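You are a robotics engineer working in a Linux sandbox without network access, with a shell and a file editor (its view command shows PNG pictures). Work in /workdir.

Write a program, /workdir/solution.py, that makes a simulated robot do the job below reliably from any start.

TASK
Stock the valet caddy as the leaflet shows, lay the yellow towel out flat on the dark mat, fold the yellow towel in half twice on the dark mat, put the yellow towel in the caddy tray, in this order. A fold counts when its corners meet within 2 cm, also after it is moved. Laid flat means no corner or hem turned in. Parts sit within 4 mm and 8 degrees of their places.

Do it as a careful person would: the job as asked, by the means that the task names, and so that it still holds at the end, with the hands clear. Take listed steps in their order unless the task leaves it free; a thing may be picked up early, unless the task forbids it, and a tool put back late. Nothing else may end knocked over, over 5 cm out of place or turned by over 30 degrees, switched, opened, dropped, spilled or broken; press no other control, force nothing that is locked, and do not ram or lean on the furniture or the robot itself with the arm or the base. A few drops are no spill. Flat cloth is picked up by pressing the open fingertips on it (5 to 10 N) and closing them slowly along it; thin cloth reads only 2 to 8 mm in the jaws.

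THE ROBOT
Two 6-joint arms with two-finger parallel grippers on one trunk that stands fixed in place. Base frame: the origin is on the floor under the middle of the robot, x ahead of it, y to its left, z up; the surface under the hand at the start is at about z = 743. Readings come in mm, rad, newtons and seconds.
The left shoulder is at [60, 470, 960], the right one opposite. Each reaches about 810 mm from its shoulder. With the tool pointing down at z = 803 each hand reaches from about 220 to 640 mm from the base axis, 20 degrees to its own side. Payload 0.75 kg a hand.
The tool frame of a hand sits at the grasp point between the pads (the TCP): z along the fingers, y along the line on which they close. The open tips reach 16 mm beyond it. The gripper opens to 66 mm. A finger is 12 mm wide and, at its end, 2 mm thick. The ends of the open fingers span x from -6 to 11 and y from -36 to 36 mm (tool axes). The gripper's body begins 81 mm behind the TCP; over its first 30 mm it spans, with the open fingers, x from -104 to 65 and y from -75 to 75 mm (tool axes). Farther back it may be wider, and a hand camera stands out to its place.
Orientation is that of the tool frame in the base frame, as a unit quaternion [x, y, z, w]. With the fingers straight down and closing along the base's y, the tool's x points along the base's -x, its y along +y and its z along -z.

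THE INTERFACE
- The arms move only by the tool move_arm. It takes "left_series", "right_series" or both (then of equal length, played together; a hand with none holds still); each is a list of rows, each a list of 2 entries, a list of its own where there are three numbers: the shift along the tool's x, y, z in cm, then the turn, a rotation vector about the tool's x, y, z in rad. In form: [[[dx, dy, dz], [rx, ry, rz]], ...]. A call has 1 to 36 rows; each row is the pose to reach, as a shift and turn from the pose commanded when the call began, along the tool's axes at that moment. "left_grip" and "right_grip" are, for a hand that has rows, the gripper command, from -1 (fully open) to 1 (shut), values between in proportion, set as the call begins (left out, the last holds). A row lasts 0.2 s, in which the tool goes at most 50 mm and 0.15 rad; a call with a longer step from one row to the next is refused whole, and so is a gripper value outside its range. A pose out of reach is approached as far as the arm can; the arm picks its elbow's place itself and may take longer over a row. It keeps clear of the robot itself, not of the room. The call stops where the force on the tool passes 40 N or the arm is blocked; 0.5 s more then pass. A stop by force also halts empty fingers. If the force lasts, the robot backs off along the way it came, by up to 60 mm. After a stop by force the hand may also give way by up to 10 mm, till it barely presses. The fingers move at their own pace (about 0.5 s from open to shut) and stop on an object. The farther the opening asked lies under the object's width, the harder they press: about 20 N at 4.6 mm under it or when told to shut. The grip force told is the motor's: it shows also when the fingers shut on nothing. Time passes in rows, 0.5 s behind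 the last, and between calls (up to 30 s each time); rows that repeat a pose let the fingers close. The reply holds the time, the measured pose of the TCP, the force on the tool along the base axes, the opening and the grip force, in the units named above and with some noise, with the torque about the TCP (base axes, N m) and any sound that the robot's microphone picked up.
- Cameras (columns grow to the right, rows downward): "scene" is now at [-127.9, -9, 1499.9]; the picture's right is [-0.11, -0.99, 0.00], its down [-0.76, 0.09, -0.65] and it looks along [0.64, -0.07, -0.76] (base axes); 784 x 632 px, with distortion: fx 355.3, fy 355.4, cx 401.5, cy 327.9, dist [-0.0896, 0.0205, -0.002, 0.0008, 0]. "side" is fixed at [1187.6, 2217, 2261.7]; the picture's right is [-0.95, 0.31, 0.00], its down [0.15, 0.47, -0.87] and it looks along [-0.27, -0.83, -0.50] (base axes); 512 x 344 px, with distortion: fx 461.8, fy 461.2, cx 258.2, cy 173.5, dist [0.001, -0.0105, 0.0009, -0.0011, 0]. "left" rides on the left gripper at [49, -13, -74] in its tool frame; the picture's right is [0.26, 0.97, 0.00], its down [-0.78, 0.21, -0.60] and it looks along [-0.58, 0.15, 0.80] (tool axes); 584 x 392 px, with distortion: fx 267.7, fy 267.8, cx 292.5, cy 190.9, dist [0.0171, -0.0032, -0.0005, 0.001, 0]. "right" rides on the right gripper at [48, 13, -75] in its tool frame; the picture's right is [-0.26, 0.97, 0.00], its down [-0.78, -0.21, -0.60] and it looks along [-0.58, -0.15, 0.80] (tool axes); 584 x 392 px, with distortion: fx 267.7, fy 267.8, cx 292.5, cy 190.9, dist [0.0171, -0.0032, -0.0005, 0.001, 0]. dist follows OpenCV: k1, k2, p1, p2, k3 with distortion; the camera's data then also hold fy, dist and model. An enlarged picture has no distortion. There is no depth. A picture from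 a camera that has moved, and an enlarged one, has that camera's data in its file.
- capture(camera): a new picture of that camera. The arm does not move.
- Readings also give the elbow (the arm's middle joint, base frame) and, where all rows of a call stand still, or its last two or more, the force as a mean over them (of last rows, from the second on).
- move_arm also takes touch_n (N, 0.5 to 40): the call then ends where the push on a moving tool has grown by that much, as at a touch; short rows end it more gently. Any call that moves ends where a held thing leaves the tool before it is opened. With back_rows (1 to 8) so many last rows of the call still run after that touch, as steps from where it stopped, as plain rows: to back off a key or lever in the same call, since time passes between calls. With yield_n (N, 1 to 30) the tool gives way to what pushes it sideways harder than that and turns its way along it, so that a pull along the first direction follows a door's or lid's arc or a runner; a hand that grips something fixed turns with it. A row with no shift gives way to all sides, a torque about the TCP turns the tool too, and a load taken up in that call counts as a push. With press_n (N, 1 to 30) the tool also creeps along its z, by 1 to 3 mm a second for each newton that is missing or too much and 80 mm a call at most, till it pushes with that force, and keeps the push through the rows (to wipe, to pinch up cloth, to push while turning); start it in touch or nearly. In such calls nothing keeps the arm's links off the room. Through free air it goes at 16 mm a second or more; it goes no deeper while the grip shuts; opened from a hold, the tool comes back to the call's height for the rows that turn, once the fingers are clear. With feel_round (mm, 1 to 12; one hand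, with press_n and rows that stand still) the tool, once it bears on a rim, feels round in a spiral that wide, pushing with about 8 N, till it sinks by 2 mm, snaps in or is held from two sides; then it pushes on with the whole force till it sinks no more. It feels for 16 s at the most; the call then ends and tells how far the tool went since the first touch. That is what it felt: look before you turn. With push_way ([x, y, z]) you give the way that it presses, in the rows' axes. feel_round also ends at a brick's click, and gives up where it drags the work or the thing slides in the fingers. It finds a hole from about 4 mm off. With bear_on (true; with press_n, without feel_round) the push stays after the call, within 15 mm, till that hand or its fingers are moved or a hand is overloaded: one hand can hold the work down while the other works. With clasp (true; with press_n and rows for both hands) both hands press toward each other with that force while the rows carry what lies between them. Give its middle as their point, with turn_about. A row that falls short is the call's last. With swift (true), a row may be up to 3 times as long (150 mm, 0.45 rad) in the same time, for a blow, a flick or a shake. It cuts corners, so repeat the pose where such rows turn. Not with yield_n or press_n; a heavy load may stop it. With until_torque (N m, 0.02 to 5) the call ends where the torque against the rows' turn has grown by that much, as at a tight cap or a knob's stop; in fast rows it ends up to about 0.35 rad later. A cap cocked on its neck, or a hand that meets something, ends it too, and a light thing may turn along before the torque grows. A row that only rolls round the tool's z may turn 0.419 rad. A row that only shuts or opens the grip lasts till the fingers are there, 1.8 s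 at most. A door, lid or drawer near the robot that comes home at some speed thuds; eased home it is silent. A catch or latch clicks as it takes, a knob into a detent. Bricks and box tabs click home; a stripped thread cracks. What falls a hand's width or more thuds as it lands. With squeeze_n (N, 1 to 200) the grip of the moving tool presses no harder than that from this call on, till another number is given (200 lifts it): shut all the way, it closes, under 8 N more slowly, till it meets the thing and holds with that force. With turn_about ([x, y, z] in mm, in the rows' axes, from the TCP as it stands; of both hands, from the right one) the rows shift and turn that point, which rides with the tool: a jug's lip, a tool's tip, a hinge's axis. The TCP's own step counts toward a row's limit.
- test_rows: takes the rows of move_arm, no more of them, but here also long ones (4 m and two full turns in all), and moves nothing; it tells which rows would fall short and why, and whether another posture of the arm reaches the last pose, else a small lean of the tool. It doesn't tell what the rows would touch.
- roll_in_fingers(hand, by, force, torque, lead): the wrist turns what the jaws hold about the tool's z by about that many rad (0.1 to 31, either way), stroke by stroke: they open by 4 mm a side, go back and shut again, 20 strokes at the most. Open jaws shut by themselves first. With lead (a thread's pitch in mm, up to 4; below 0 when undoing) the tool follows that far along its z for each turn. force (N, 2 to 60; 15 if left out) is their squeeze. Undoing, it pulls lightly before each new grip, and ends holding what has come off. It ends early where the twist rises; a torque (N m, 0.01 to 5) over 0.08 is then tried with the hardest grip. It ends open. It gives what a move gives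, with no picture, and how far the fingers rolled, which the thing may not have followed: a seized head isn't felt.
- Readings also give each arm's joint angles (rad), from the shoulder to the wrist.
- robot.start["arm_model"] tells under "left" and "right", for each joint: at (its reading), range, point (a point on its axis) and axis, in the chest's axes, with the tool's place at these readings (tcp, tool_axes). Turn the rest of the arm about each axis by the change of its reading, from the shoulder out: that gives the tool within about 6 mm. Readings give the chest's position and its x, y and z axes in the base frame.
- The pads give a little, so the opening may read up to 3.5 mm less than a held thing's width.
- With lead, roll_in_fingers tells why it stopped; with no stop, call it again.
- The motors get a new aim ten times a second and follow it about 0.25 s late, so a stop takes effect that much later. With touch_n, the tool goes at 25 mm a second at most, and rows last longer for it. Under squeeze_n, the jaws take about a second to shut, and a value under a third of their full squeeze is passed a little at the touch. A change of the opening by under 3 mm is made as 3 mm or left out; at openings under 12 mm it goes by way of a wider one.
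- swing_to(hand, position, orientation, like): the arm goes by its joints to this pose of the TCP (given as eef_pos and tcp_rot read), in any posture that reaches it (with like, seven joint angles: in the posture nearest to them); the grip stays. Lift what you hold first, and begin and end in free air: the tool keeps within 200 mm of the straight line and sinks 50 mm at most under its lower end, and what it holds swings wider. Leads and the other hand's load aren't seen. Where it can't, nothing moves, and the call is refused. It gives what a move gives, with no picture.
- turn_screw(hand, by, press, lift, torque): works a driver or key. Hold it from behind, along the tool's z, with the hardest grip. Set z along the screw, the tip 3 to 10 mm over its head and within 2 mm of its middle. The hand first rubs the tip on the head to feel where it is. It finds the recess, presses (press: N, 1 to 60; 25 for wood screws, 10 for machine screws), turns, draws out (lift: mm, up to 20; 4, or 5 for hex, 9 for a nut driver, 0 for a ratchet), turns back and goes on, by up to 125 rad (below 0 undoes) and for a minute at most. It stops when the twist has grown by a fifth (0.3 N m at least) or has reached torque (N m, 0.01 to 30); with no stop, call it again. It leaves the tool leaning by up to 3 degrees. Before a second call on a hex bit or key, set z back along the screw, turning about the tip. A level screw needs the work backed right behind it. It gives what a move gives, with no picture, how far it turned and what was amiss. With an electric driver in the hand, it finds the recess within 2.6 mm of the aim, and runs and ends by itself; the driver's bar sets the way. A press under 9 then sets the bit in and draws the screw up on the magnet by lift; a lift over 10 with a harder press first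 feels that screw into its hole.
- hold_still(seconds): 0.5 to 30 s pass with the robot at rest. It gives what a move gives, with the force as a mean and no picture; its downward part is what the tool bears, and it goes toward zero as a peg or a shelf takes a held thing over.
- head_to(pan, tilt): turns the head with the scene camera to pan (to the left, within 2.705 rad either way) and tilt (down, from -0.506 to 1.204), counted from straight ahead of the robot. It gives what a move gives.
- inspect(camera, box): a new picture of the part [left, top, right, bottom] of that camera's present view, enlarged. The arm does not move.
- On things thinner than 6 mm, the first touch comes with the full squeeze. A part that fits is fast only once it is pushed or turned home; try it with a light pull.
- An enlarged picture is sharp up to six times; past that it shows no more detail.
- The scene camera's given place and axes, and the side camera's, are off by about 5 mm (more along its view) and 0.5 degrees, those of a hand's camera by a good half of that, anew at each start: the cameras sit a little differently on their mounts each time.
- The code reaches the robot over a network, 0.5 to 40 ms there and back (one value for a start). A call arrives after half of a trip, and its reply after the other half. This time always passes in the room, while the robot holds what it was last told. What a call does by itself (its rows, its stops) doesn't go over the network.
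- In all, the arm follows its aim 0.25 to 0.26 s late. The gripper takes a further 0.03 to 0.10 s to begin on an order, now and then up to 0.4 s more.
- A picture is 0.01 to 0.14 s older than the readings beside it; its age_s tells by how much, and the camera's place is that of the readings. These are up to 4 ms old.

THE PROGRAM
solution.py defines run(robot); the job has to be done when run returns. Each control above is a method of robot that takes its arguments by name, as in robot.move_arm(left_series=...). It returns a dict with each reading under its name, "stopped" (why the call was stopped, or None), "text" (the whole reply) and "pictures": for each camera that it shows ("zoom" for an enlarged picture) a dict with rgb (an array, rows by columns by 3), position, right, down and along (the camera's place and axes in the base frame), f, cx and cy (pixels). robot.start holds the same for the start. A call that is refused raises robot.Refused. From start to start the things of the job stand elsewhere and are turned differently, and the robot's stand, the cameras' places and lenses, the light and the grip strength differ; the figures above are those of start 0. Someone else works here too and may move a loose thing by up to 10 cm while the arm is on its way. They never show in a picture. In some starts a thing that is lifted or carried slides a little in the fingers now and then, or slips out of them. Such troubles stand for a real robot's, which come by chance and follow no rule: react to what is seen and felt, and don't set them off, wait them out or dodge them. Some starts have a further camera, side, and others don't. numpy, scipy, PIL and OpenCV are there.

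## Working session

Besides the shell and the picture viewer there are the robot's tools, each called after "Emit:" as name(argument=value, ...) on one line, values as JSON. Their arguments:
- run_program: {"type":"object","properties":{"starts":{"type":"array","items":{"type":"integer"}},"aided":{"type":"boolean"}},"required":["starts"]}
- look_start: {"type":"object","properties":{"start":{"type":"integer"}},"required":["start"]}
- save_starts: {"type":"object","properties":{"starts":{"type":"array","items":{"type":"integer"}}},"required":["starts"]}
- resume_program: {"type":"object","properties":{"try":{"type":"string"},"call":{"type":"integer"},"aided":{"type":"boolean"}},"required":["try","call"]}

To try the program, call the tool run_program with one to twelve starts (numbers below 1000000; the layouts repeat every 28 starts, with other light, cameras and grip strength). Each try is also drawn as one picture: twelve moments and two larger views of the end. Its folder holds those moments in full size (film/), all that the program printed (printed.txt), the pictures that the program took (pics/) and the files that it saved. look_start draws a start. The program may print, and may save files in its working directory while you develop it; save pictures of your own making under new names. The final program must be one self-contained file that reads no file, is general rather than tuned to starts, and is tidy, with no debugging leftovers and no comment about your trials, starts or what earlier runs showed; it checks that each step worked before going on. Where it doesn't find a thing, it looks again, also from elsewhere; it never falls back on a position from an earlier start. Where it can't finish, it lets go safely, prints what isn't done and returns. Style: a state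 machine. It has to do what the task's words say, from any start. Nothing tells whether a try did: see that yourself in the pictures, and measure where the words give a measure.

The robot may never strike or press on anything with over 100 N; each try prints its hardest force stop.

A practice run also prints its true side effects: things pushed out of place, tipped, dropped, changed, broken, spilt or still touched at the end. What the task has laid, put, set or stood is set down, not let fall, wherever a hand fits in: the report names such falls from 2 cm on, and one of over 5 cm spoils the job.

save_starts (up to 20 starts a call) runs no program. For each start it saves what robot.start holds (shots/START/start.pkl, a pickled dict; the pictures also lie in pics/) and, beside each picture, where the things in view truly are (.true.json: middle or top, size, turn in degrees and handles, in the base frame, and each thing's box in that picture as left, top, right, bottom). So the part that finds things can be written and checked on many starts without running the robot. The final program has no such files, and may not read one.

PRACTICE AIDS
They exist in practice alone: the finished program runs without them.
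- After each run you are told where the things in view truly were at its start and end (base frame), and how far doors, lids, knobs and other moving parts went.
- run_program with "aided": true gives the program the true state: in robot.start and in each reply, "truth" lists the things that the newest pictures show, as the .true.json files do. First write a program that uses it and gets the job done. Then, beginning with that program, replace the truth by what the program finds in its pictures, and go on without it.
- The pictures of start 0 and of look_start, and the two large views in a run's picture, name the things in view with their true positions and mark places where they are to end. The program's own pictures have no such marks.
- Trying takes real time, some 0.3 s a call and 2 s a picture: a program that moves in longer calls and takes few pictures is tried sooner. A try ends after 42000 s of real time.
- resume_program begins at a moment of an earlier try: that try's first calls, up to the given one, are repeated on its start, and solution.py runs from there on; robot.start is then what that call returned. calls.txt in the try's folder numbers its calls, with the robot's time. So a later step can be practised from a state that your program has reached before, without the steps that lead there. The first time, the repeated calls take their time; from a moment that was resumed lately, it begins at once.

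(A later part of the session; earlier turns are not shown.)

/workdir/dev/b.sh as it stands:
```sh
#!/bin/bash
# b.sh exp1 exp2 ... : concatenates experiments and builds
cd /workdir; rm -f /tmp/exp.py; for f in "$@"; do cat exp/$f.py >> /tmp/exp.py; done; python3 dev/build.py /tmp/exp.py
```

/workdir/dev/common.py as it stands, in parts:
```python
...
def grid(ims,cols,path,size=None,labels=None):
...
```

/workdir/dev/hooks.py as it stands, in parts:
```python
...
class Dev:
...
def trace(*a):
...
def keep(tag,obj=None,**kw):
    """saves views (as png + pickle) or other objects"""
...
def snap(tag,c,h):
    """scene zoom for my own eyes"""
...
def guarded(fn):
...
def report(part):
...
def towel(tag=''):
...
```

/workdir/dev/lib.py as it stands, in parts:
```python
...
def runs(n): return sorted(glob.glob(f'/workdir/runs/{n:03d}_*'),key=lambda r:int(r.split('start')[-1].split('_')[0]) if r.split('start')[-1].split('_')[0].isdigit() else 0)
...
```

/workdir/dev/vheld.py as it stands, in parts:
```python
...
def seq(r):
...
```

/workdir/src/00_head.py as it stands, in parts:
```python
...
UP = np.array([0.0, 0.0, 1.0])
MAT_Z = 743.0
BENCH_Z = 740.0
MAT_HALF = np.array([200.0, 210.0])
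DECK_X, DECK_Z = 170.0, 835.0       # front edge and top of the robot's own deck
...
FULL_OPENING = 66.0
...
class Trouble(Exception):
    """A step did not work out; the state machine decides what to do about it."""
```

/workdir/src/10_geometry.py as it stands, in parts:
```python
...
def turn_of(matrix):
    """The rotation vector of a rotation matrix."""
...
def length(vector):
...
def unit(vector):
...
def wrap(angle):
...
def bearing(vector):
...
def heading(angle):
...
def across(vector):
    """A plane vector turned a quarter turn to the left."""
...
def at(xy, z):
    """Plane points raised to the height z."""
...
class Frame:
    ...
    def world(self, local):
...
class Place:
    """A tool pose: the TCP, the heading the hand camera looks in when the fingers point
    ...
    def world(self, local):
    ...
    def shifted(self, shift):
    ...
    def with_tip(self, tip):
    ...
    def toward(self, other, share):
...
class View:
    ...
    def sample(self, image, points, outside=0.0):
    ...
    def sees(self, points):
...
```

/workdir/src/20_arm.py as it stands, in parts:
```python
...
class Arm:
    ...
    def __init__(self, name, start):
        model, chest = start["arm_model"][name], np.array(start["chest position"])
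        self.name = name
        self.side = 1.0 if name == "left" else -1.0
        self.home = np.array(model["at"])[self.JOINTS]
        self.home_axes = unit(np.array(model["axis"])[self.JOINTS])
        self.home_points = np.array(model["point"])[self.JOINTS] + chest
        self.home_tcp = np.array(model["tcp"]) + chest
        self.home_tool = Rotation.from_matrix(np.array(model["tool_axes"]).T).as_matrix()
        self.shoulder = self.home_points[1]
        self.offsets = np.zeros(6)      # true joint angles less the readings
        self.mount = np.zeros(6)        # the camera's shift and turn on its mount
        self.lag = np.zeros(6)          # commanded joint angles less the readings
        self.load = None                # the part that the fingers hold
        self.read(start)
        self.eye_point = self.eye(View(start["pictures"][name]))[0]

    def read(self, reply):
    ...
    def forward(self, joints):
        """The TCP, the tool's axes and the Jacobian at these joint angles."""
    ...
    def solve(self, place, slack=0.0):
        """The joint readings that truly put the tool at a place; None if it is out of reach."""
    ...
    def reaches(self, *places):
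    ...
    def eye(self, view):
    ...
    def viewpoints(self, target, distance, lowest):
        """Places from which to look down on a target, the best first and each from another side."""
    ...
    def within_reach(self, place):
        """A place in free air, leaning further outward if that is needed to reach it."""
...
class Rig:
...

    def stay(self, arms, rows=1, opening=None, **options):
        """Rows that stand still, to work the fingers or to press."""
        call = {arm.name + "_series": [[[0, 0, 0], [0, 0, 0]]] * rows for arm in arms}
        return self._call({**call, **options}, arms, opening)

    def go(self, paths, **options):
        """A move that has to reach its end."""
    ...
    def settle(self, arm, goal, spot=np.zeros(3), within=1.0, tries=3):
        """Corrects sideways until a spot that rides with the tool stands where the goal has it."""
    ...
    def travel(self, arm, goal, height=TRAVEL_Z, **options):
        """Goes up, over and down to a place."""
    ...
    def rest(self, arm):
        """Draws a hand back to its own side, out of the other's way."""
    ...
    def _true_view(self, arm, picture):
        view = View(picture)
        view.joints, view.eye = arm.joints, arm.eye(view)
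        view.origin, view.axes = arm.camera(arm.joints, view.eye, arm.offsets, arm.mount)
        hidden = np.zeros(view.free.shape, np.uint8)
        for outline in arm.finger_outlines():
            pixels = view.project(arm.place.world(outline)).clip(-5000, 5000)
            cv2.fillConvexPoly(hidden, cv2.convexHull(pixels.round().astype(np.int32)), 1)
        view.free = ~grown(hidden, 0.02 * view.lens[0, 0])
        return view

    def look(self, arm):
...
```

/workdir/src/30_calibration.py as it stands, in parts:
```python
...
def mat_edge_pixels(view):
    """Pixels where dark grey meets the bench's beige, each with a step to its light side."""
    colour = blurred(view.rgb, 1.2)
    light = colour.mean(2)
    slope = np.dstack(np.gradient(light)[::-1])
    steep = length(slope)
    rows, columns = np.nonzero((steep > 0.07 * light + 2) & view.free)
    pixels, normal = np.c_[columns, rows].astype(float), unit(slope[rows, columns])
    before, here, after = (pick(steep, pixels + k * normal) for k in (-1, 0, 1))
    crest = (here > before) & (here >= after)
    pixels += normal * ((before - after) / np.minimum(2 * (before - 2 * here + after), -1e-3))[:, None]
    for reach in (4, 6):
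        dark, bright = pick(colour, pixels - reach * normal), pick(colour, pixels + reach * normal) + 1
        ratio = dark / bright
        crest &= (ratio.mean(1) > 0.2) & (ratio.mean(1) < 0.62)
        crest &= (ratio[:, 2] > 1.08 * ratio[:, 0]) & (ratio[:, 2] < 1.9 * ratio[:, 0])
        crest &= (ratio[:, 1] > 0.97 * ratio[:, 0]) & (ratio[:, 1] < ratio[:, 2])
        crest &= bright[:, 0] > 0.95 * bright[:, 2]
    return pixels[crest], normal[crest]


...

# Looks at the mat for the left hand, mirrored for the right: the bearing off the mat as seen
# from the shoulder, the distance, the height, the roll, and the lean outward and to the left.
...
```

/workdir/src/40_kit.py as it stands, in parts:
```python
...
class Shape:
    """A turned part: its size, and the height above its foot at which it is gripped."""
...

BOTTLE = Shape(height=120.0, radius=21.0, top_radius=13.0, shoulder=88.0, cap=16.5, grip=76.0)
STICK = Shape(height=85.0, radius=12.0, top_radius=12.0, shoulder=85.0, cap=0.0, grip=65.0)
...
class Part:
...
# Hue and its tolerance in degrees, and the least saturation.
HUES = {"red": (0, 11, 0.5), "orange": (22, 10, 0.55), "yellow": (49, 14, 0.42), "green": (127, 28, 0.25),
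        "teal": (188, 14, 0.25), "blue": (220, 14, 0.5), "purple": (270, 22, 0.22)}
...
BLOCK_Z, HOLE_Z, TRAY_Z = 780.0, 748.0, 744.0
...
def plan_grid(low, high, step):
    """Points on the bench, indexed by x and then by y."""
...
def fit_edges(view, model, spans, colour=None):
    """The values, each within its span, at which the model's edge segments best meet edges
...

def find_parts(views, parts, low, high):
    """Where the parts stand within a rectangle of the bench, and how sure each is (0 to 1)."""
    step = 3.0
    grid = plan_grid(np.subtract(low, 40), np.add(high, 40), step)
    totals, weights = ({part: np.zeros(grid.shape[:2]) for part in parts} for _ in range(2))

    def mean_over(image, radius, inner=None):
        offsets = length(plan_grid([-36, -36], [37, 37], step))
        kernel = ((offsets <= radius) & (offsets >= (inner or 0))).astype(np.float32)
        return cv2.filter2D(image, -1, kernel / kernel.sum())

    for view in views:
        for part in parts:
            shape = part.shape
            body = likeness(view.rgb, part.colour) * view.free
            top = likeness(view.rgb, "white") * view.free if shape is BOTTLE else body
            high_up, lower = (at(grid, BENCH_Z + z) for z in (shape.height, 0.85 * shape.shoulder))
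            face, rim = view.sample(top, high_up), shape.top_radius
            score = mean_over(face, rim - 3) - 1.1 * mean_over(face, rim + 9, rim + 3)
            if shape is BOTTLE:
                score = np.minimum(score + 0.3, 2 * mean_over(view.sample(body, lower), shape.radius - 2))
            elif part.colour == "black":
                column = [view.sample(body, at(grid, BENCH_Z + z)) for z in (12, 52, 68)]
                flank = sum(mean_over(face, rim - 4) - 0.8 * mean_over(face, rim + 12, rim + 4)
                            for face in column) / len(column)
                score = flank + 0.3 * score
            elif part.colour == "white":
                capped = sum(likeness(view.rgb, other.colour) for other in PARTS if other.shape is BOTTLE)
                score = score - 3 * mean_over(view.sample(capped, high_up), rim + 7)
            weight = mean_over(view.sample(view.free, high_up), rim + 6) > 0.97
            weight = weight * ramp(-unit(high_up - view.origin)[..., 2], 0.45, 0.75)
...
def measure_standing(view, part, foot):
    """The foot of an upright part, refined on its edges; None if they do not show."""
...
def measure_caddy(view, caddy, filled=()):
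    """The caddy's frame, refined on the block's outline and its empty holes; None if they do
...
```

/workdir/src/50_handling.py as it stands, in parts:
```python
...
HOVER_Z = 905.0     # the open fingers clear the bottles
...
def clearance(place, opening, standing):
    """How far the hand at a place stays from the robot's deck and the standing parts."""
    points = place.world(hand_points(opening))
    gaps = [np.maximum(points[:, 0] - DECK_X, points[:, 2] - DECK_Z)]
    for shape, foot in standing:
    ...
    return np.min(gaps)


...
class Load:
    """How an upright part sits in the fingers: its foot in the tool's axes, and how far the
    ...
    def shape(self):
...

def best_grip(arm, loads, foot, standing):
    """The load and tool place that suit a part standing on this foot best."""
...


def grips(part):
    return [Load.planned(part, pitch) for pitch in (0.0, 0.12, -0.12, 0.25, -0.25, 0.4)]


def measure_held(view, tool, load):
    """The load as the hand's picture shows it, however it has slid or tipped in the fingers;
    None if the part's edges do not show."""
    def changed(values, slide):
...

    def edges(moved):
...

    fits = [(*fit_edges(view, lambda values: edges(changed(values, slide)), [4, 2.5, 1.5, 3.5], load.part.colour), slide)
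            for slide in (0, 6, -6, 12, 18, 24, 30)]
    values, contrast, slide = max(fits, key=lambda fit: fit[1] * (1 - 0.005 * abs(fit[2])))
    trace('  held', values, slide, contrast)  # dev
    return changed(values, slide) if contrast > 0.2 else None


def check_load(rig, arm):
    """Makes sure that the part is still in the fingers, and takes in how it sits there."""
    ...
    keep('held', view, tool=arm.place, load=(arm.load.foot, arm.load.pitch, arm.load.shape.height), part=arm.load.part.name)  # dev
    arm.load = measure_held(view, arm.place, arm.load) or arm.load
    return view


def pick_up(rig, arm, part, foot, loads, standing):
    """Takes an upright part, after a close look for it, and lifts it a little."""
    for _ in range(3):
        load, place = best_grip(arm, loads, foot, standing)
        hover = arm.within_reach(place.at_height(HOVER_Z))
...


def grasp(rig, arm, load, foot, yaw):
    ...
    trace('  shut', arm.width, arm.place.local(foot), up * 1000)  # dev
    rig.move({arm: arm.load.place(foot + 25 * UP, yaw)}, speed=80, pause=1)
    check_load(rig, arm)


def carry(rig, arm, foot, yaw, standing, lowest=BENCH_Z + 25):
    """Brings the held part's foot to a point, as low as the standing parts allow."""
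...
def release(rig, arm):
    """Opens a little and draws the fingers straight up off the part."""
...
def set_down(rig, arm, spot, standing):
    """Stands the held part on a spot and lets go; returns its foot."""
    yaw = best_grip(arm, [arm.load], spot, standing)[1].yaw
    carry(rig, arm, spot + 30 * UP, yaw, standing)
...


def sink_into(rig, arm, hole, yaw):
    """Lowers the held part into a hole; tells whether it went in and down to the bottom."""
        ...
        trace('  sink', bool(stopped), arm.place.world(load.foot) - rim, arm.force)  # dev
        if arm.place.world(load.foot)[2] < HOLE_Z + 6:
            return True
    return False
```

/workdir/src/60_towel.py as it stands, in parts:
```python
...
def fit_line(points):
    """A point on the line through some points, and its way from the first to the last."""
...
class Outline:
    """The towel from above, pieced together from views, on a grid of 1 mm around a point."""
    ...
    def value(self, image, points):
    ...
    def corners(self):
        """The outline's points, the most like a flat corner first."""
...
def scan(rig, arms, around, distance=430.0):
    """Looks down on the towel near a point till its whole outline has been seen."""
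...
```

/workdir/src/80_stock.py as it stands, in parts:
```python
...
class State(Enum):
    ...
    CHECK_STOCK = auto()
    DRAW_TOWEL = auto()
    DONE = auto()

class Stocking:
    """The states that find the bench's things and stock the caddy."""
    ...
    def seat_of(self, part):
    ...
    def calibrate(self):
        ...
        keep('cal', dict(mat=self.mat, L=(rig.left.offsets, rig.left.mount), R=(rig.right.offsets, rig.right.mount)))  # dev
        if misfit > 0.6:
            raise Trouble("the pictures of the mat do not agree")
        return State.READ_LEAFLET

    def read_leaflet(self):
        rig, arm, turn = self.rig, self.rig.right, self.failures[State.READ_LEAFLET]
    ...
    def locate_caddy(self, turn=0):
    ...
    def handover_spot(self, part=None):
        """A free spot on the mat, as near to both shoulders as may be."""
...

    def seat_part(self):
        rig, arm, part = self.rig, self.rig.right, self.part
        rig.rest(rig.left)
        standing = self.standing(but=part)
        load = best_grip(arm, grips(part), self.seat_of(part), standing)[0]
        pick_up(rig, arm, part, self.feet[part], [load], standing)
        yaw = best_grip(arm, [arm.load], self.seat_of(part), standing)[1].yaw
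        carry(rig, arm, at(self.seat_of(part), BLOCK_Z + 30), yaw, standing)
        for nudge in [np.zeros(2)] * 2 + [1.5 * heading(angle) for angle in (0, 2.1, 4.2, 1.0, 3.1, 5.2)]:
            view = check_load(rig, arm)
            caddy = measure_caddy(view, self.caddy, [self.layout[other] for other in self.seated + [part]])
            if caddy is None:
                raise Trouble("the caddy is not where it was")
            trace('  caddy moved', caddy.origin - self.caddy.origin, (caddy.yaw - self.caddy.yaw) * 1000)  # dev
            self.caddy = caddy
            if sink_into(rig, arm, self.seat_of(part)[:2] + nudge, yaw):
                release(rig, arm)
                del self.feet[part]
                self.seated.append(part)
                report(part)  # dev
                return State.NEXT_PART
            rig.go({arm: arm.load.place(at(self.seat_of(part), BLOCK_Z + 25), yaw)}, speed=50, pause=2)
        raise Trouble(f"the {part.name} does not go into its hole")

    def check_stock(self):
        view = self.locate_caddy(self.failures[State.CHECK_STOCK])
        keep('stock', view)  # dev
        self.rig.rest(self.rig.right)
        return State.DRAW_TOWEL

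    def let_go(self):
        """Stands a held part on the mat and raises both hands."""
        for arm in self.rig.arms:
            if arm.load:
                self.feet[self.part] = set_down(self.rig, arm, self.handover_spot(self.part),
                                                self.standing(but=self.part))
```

View /workdir/view/a.png

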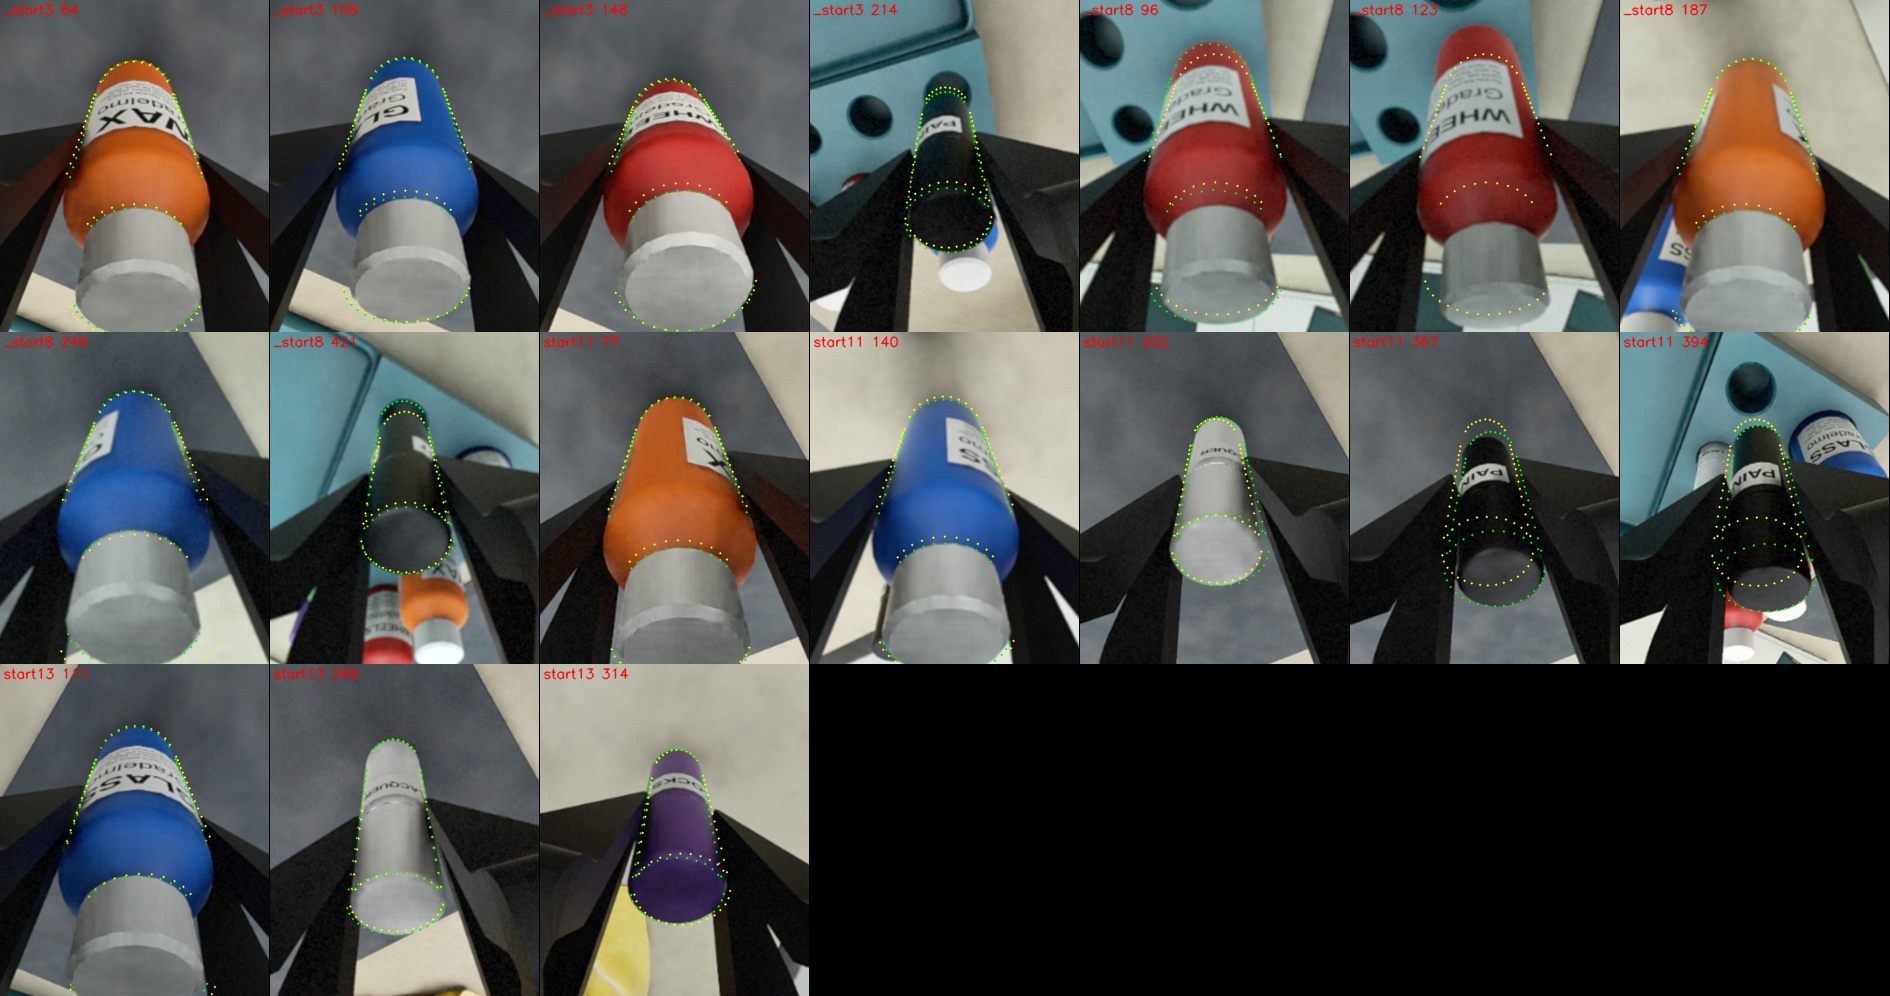

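```bash
cd /workdir/dev && cat > /tmp/t.py <<'E'
import sys; sys.path.insert(0,'/workdir/dev')
from vheld import *
data=[]
for r in runs(16):
    seen=set()
    for k,ld in seq(r):
        if id(ld) not in seen and ld.shape is BOTTLE: data.append((k,ld))
        seen.add(id(ld)); k['ld']=ld
last=[]; lib.trace=lambda *a: last.append(a)
for tr,cap,h in ((13,16.5,120),(12.3,16.5,120),(12.5,15,120),(13,14,120),(12.5,15,119),(12,16,120)):
    sh=Shape(h,21.,tr,88.,cap,76.); V=[]
    for k,ld in data[::2]:
        measure_held(k['obj'],k['tool'],Load(Part('',sh,ld.part.colour),ld.foot,ld.pitch)); _,v,s,c=last[-1]; V.append([*v[:3],v[3]+s,c])
    print(tr,cap,h,np.median(V,0),np.mean(V,0)[4].round(3))
k=[k for k,ld in seq('/workdir/runs/016_start11') if k['n'] in(59,63)]
grid([x['obj'].rgb for x in k],2,'/workdir/view/a.png')
E
python3 /tmp/t.py
```

```text
13 16.5 120 [-0.86 -2.59  0.73  1.34  0.38] 0.386
12.3 16.5 120 [-0.74 -1.21  0.58  0.47  0.38] 0.396
12.5 15 120 [-0.93 -0.    0.37  0.18  0.37] 0.388
13 14 120 [-1.    0.04  0.4   0.53  0.36] 0.37
12.5 15 119 [-0.74  0.    0.28 -0.81  0.37] 0.388
12 16 120 [-0.93 -0.12  0.28 -0.06  0.39] 0.396
```

View /workdir/view/a.png

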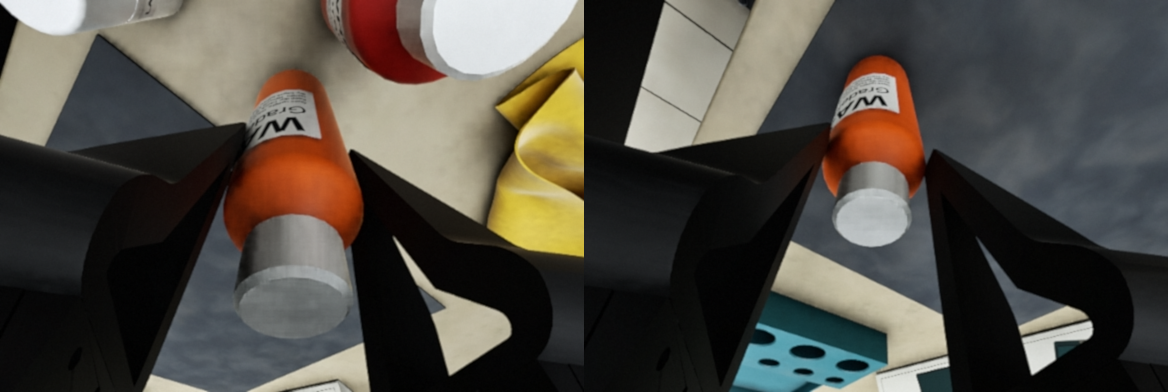

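```bash
cd /workdir && python3 - <<'E'
def sub(path,*pairs):
    s=open(path).read()
    for a,b in pairs:
        assert s.count(a)==1,(path,a,s.count(a))
        s=s.replace(a,b)
    open(path,'w').write(s)
open('dev/edit.py','w').write('''def sub(path,*pairs):
    s=open(path).read()
    for a,b in pairs:
        assert s.count(a)==1,(path,a,s.count(a))
        s=s.replace(a,b)
    open(path,'w').write(s)
def between(path,first,last,text):
    s=open(path).read(); a=s.index(first); b=s.index(last,a) if last else len(s)
    open(path,'w').write(s[:a]+text+s[b:])
''')
exec(open('dev/edit.py').read())
sub('src/40_kit.py',("top_radius=13.0, shoulder=88.0, cap=16.5","top_radius=12.3, shoulder=88.0, cap=16.0"),
 ('''def find_parts(views, parts, low, high):
    """Where the parts stand within a rectangle of the bench, and how sure each is (0 to 1)."""''','''def find_parts(views, parts, low, high, level=BENCH_Z):
    """Where the parts stand within a rectangle, and how sure each is (0 to 1)."""'''),
 ("(at(grid, BENCH_Z + z) for z in (shape.height, 0.85","(at(grid, level + z) for z in (shape.height, 0.85"),
 ("at(grid, BENCH_Z + z)) for z in (12, 52, 68)]","at(grid, level + z)) for z in (12, 52, 68)]"))
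sub('src/20_arm.py',("        self.load = None                # the part that the fingers hold\n",
 "        self.gains = np.ones(3)         # the camera's white balance\n        self.load = None                # the part that the fingers hold\n"),
 ("        view.joints, view.eye = arm.joints, arm.eye(view)\n","        view.rgb = cv2.transform(view.rgb, np.diag(arm.gains))\n        view.joints, view.eye = arm.joints, arm.eye(view)\n"),
 ('''    def stay(self, arms''','''    def allows(self, arm, place):
        """Whether the robot lets a hand go straight to a place, which may be near its own deck."""
        origin, axes, _ = arm.forward(arm.joints + arm.lag)
        tcp, tool, _ = arm.forward(arm.solve(place))
        row = [(axes.T @ (tcp - origin) / 10).tolist(), turn_of(axes.T @ tool).tolist()]
        return "fall short" not in self.robot.test_rows(**{arm.name + "_series": [row]})["text"]

    def stay(self, arms'''))
sub('src/30_calibration.py',("bright[:, 0] > 0.95 * bright[:, 2]","bright[:, 0] > 0.9 * bright[:, 2]"),
 ("# Looks at the mat for the left hand",'''BENCH_TINT = np.array([1.03, 1.0, 0.87])


def balance_white(arm, mat, views):
    """Sets a camera's gains so that the bench around the mat shows in its true tint."""
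    around = plan_grid(-MAT_HALF - 30, MAT_HALF + 31, 5.0).reshape(-1, 2)
    points = at(mat.world(around[(np.abs(around) - MAT_HALF).max(1) > 12]), BENCH_Z)
    colours = np.vstack([view.sample(view.rgb, points[view.sees(points)]) for view in views])
    colours = colours[(colours.max(1) < 250) & (colours[:, 1] > np.percentile(colours[:, 1], 30))]
    gains = BENCH_TINT / np.median(colours / colours[:, 1:2], 0)
    arm.gains = arm.gains * gains / gains.min()
    trace('gains', arm.name, arm.gains)  # dev


# Looks at the mat for the left hand'''))
between('src/50_handling.py','def best_grip','def grips','''def ranked_grips(arm, loads, foot, standing):
    """Pairs of load and tool place for a part standing on this foot, the best first."""
    found = []
    for load, roll in itertools.product(loads, np.arange(-2.6, 2.61, 0.13)):
        place = load.place(foot, arm.azimuth(foot) + roll)
        gap = clearance(place, load.opening, standing)
        found.append((min(gap, 8) + 0.3 * min(gap, 25) - 20 * abs(load.pitch) - 0.7 * abs(roll), load, place))
    spare = at(10 * heading(arm.azimuth(foot)), 50.0)
    for _, load, place in sorted(found, key=lambda entry: -entry[0]):
        if arm.reaches(place, place.shifted(spare)):
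            yield load, place


def best_grip(rig, arm, loads, foot, standing):
    for load, place in itertools.islice(ranked_grips(arm, loads, foot, standing), 60):
        if foot[0] > DECK_X + 90 or rig.allows(arm, place.shifted([-4.0, 0.0, 0.0])):
            trace('  grip gap', clearance(place, load.opening, standing), 'pitch', load.pitch, 'roll', place.yaw - arm.azimuth(foot))  # dev
            return load, place
    raise Trouble(f"the {arm.name} hand does not reach {np.round(foot)}")


''')
sub('src/50_handling.py',("(0.0, 0.12, -0.12, 0.25, -0.25, 0.4)","(0.0, 0.12, -0.12, 0.25, -0.25, 0.4, -0.4)"),
 ("np.maximum(points[:, 0] - DECK_X, points[:, 2] - DECK_Z)]","np.maximum(points[:, 0] - DECK_X, points[:, 2] - DECK_Z) - 10]"),
 ("load, place = best_grip(arm, loads, foot, standing)","load, place = best_grip(rig, arm, loads, foot, standing)"),
 ("yaw = best_grip(arm, [arm.load], spot","yaw = best_grip(rig, arm, [arm.load], spot"),
 ('''def measure_held(view, tool, load):
    """The load as the hand's picture shows it, however it has slid or tipped in the fingers;
    None if the part's edges do not show."""''','''def measure_held(view, tool, load, play):
    """The load as the hand's picture shows it, however far it has slid along its axis and
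    within some play across it; None if the part's edges do not show."""'''),
 ("    fits = [(*fit_edges(view, lambda values: edges(changed(values, slide)), [4, 2.5, 1.5, 3.5], load.part.colour), slide)\n",
  "    spans = [play, 2.5, play / 3, 3.5]\n    fits = [(*fit_edges(view, lambda values: edges(changed(values, slide)), spans, load.part.colour), slide)\n"),
 ("    return changed(values, slide) if contrast > 0.2 else None","    return replace(changed(values, slide), pitch=load.pitch) if contrast > 0.2 else None"),
 ("def check_load(rig, arm):","def check_load(rig, arm, play=1.2):"),
 ("measure_held(view, arm.place, arm.load) or","measure_held(view, arm.place, arm.load, play) or"),
 ("speed=80, pause=1)\n    check_load(rig, arm)","speed=80, pause=1)\n    check_load(rig, arm, play=4.0)"),
 ("        if arm.place.world(load.foot)[2] < HOLE_Z + 6:\n            return True\n    return False",
  "        if arm.place.world(load.foot)[2] < HOLE_Z + 6:\n            break\n    return arm.place.world(load.foot)[2] < HOLE_Z + 14"))
sub('src/80_stock.py',("        if misfit > 0.6:\n            raise Trouble(\"the pictures of the mat do not agree\")\n",
 "        if misfit > 0.6:\n            raise Trouble(\"the pictures of the mat do not agree\")\n        for arm in rig.arms:\n            balance_white(arm, self.mat, [view for own, view in shots if own is arm])\n"))
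between('src/80_stock.py','    def seat_part',None,'''    def seat_part(self):
        rig, arm, part = self.rig, self.rig.right, self.part
        rig.rest(rig.left)
        standing = self.standing(but=part)
        load = best_grip(rig, arm, grips(part), self.seat_of(part), standing)[0]
        pick_up(rig, arm, part, self.feet[part], [load], standing)
        yaw = best_grip(rig, arm, [arm.load], self.seat_of(part), standing)[1].yaw
        carry(rig, arm, at(self.seat_of(part), BLOCK_Z + 30), yaw, standing)
        for attempt in range(3):
            view = check_load(rig, arm, play=3.0 if attempt else 1.2)
            caddy = measure_caddy(view, self.caddy, [self.layout[other] for other in self.seated + [part]])
            if caddy is None:
                raise Trouble("the caddy is not where it was")
            trace('  caddy moved', caddy.origin - self.caddy.origin, (caddy.yaw - self.caddy.yaw) * 1000)  # dev
            self.caddy = caddy
            nudge = 1.5 * (attempt > 0) * heading(2.4 * (attempt + 2 * self.failures[State.SEAT_PART]))
            if sink_into(rig, arm, self.seat_of(part)[:2] + nudge, yaw):
                release(rig, arm)
                report(part)  # dev
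                self.confirm_seated(rig.look(arm), part)
                del self.feet[part]
                self.seated.append(part)
                return State.NEXT_PART
            rig.go({arm: arm.load.place(at(self.seat_of(part), BLOCK_Z + 25), yaw)}, speed=50, pause=2)
        raise Trouble(f"the {part.name} does not go into its hole")

    def confirm_seated(self, view, part):
        foot = measure_standing(view, part, self.seat_of(part))
        keep('seated', view, part=part.name, foot=self.seat_of(part))  # dev
        trace('  seated', None if foot is None else foot - self.seat_of(part))  # dev

    def check_stock(self):
        view = self.locate_caddy(self.failures[State.CHECK_STOCK])
        keep('stock', view, caddy=self.caddy)  # dev
        self.rig.rest(self.rig.right)
        return State.FIND_TOWEL

    def let_go(self):
        """Stands a held part on the mat and raises both hands."""
        for arm in self.rig.arms:
            if arm.load and abs(arm.width - 2 * arm.load.shape.radius) > 7:
                arm.load = None
            if arm.load:
                self.feet[self.part] = set_down(self.rig, arm, self.handover_spot(self.part),
                                                self.standing(but=self.part))


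''')
sub('src/80_stock.py',("    DRAW_TOWEL = auto()\n","    FIND_TOWEL = auto()\n"))
sub('src/40_kit.py',('"yellow": (49, 14, 0.42)','"yellow": (47, 14, 0.36)'))
E
cat > src/70_cloth.py <<'E'
# ---------------------------------------------------------------- handling the towel

PINCH_OPENING = 48.0
PINCH_GAP = 4.0         # the outer finger comes down this far outside the hem
CORNER_INSET = 16.0


def pinch_places(arm, point, inward, level, least_lean=0.0):
    """The places, one for each way round of the hand, that set one fingertip on the cloth and
    the other just outside its edge."""
    tip = at(point + (PINCH_OPENING / 2 - PINCH_GAP) * inward, level)
    azimuth, found = arm.azimuth(tip), []
    for quarter in (math.pi / 2, -math.pi / 2):
        yaw = azimuth + wrap(bearing(inward) + quarter - azimuth)
        outward = heading(yaw) * np.sign(math.cos(yaw - azimuth))
        for lean in np.arange(least_lean, 0.86, 0.05):
            place = Place(tip, yaw, lean * outward).with_tip(tip)
            if arm.reaches(place, place.shifted(at(6 * heading(azimuth), 25.0))):
                found.append(place)
                break
    return found


def pinch(rig, arm, place):
    """Presses the open fingertips down at a place and closes them along the cloth."""
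    above = place.shifted(25 * UP)
    rig.travel(arm, above, height=HOVER_Z + 30, opening=PINCH_OPENING, pause=2)
    rig.settle(arm, above, within=2.0, tries=2)
    rig.go({arm: place.shifted(4 * UP)}, speed=50, pause=1)
    down = (-UP @ arm.told_axes).tolist()
    rig.stay([arm], 4, press_n=6, push_way=down)
    trace('  pressed', arm.place.tip - place.tip, arm.force)  # dev
    rig.stay([arm], 4, opening=0.0, press_n=6, push_way=down)
    trace('  pinched', arm.place.tip - place.tip, arm.width)  # dev
    rig.go({arm: arm.place.with_tip(at(arm.place.tip, place.tip[2] + 8))}, speed=50)
    if arm.width < 0.7:
        raise Trouble("the fingers did not catch the towel")


def lead(rig, tracks, yaws=None, speed=130.0, pause=1, leans=None):
    """Takes the fingertips that hold the towel through points, turning the hands evenly to
    their last yaws and leaning them no more than their reach asks."""
    tracks = {arm: np.vstack([arm.place.tip, points]) for arm, points in tracks.items()}
    legs = np.max([length(np.diff(points, axis=0)) for points in tracks.values()], 0) + 1e-3
    marks = np.r_[0, np.cumsum(legs)]
    stops = np.concatenate([np.linspace(a, b, math.ceil((b - a) / (0.2 * speed)) + 1)[1:]
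                            for a, b in zip(marks, marks[1:])])
    paths = {}
    for arm, points in tracks.items():
        start = arm.place
        end = replace(start, yaw=(yaws or {}).get(arm, start.yaw), lean=(leans or {}).get(arm, np.zeros(2)))
        paths[arm] = []
        for stop in stops:
            tip = np.array([np.interp(stop, marks, column) for column in points.T])
            paths[arm].append(arm.within_reach(start.toward(end, stop / marks[-1]).with_tip(tip)).with_tip(tip))
    rig.go(paths, speed=1.5 * speed, pause=pause)
    if any(arm.width < 0.5 for arm in tracks):
        raise Trouble("the towel slipped out of the fingers")


def let_lie(rig, outwards):
    """Opens the hands and draws each up and outward off the towel."""
    rig.stay(list(outwards), 3, opening=30.0)
    rig.go({arm: arm.within_reach(arm.place.shifted(at(12 * way, 45.0))) for arm, way in outwards.items()}, speed=60)


def laying(start, end, height):
    """The track on which cloth that hangs this far below the fingertips is drawn out flat."""
    way = unit(end - start)
    return [at(start + 45 * way, MAT_Z + height - 25), at(end - 10 * way, MAT_Z + 30), at(end, MAT_Z + 12)]


E
cat > exp/stock.py <<'E'
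def stock(robot):
    job=Stocking(robot); state=State.CALIBRATE
    while state is not State.FIND_TOWEL:
        try: trace('==',state.name); state=getattr(job,state.name.lower())()
        except Trouble as t:
            trace('TROUBLE',t); print(state.name,str(t)[:60]); job.failures[state]+=1
            if sum(job.failures.values())>4: raise
            job.let_go()
            if state in(State.HAND_OVER,State.SEAT_PART): state=State.FIND_CADDY
    save_job(job)
    return job
E
cat >> dev/hooks.py <<'E'
def save_job(job,name='job'):
    rig=job.rig
    d=dict(start={k:v for k,v in Dev.cur.start.items()},arms=[dict(offsets=a.offsets,mount=a.mount,lag=a.lag,gains=a.gains) for a in rig.arms],
           mat=(job.mat.origin,job.mat.yaw),caddy=(job.caddy.origin,job.caddy.yaw) if job.caddy else None,n=Dev.cur.n)
    _pickle.dump(d,open(name+'.pkl','wb')); trace('SAVED',name)
def scene(mat,tag,z=800.,h=(260,330,80)): return snap(tag,at(mat.origin+[0,40],z),h)
E
cat > exp/c2.py <<'E'
def spread(rig,mat,o,pair):
    L,R=rig.arms
    a,b=sorted(pair,key=lambda p:-p[1]); e=unit(a-b); n=across(e)*np.sign(across(e)@(o.middle-a))
    turn=wrap(math.pi/2-bearing(e)); pl={}
    for arm,p in ((L,a-CORNER_INSET*e),(R,b+CORNER_INSET*e)):
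        c=pinch_places(arm,p,n,CLOTH_Z,0.15); pl[arm]=min(c,key=lambda q:abs(q.yaw+turn+arm.side*math.pi/2))
    trace('spread',a,b,turn,[(q.yaw,q.lean) for q in pl.values()])
    for arm in pl: pinch(rig,arm,pl[arm])
    half=length(L.place.tip-R.place.tip)/2-1; mid=(L.place.tip+R.place.tip)/2
    near=max(mat.origin[0]-182,245); yc=np.clip(-50,mat.origin[1]-50,mat.origin[1]+50)
    def both(ms,angs): return {arm:[m+arm.side*half*at(heading(t),0.) for m,t in zip(ms,angs)] for arm in pl}
    t0=bearing(e); top=MAT_Z+SIDE+15; x0=near+310
    lean={arm:np.array([0,-0.15*arm.side]) for arm in pl}
    sh=np.linspace(0,1,7)[1:]; up=at(mid[:2]+40*n,top)
    lead(rig,both([up],[t0]),leans={arm:pl[arm].lean for arm in pl}); scene(mat,'p_up',900.,(200,300,160))
    lead(rig,both([up+s*(np.array([x0,yc,top])-up) for s in sh],[t0+s*turn for s in sh]),{arm:pl[arm].yaw+turn for arm in pl},pause=4,leans=lean)
    towel('hang2'); scene(mat,'p_hang2',900.,(200,300,160)); keep('p_held',rig.look(L))
    tr=laying(np.array([x0,yc]),np.array([near+25,yc]),SIDE-25)
    lead(rig,both(tr,[math.pi/2]*3),speed=110,leans=lean); towel('laid2'); trace(L.place.tip,R.place.tip)
    let_lie(rig,{arm:np.array([-1.,0]) for arm in pl}); towel('flat?')
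    return scan(rig,rig.arms,np.array([near+SIDE/2,yc]))
def draw_out(rig,mat,o):
    L,R=rig.arms
    for c in o.corners():
        ps=pinch_places(L,c.point,c.inward,BENCH_Z+2)
        if ps: break
    trace('corner',c.point,c.flaw,c.parts)
    turn=wrap(-math.pi/2-bearing(c.inward)); p=min(ps,key=lambda q:abs(q.yaw+turn+0.5))
    rig.rest(R); pinch(rig,L,p)
    xd=max(mat.origin[0]-100,340); top=MAT_Z+1.414*SIDE+10
    lead(rig,{L:[at(p.tip[:2]+50*c.inward,top)]},speed=160); lead(rig,{L:[[xd,-90,top]]},{L:p.yaw+turn},pause=4); towel('hang')
    lead(rig,{L:[[xd,10,top-60],[xd,380,MAT_Z+40],[xd,440,MAT_Z+25]]}); towel('laid'); scene(mat,'p_kite',760.,(200,350,30))
    target=np.array([xd,70.,CLOTH_Z]); views=[]
    for q in R.viewpoints(target,330,HOVER_Z+20)[:2]:
        rig.travel(R,q,height=HOVER_Z+40,opening=FULL_OPENING,pause=2); views.append(rig.look(R))
    keep('scan',views,around=target); t=Outline(views,target)
    i=length(t.border-L.place.tip[:2]).argmax(); tip=t.border[i]; axis=unit(L.place.tip[:2]-tip); opts=[]
    for sg in (1,-1):
        q,w=fit_line(t.border[(i+sg*np.arange(55,86))%len(t.border)]); n=across(w)
        n=n*(1 if t.value(t.mask,q+10*n)>0.5 else -1); ps=pinch_places(R,q,n,CLOTH_Z)
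        if ps: opts.append((abs((q-tip)@across(axis)),q,n,ps))
    off,q,n,ps=max(opts,key=lambda x:x[0]); p=min(ps,key=lambda z:abs(z.yaw-0.8)); trace('tip',tip,'second',q,n,off,p.lean)
    pinch(rig,R,p)
    half=length(L.place.tip-R.place.tip)/2-2; mid=(L.place.tip+R.place.tip)/2; trace('span',2*half)
    yc=max(mat.origin[1]+50,-20); x0=max(mat.origin[0]-205,235); x1=min(mat.origin[0]+130,550); top=MAT_Z+265
    both=lambda ms:{arm:[m+[0,arm.side*half,0] for m in ms] for arm in rig.arms}
    lead(rig,both([at(mid+[0,-60,0],top),np.array([x0,yc,top])]),pause=4); towel('hang1'); scene(mat,'p_hang1',900.,(200,300,160))
    lead(rig,both(laying(np.array([x0,yc]),np.array([x1,yc]),240)),speed=110)
    let_lie(rig,{arm:np.array([0,arm.side]) for arm in rig.arms}); c=towel('triangle')
    return scan(rig,rig.arms,np.array([x1-100,yc])),c
def best_pair(o,c):
    # truth helps here: adjacent true corners that are also outline corners
    ks=o.corners(); best=None
    for i in range(4):
        m=[min(ks,key=lambda k:length(k.point-c[j][:2])) for j in (i,(i+1)%4)]
        cost=sum(length(k.point-c[j][:2])/8+k.flaw for k,j in zip(m,(i,(i+1)%4)))+abs(length(m[0].point-m[1].point)-SIDE)/8
        if best is None or cost<best[0]: best=(cost,[k.point for k in m],i)
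    trace('pair',*best); return best
def towel_part(job):
    rig,mat=job.rig,job.mat
    towel('start'); o=scan(rig,rig.arms,mat.world([100,370]),330)
    for k in range(2):
        o,c=draw_out(rig,mat,o); save_job(job,'job_tri'); cost,pair,i=best_pair(o,c)
        if cost<9: break
    o=spread(rig,mat,o,pair); save_job(job,'job_flat')
def main(robot): towel_part(stock(robot))
run=guarded(main)
E
dev/b.sh stock c2
```

```text
(no output)
```

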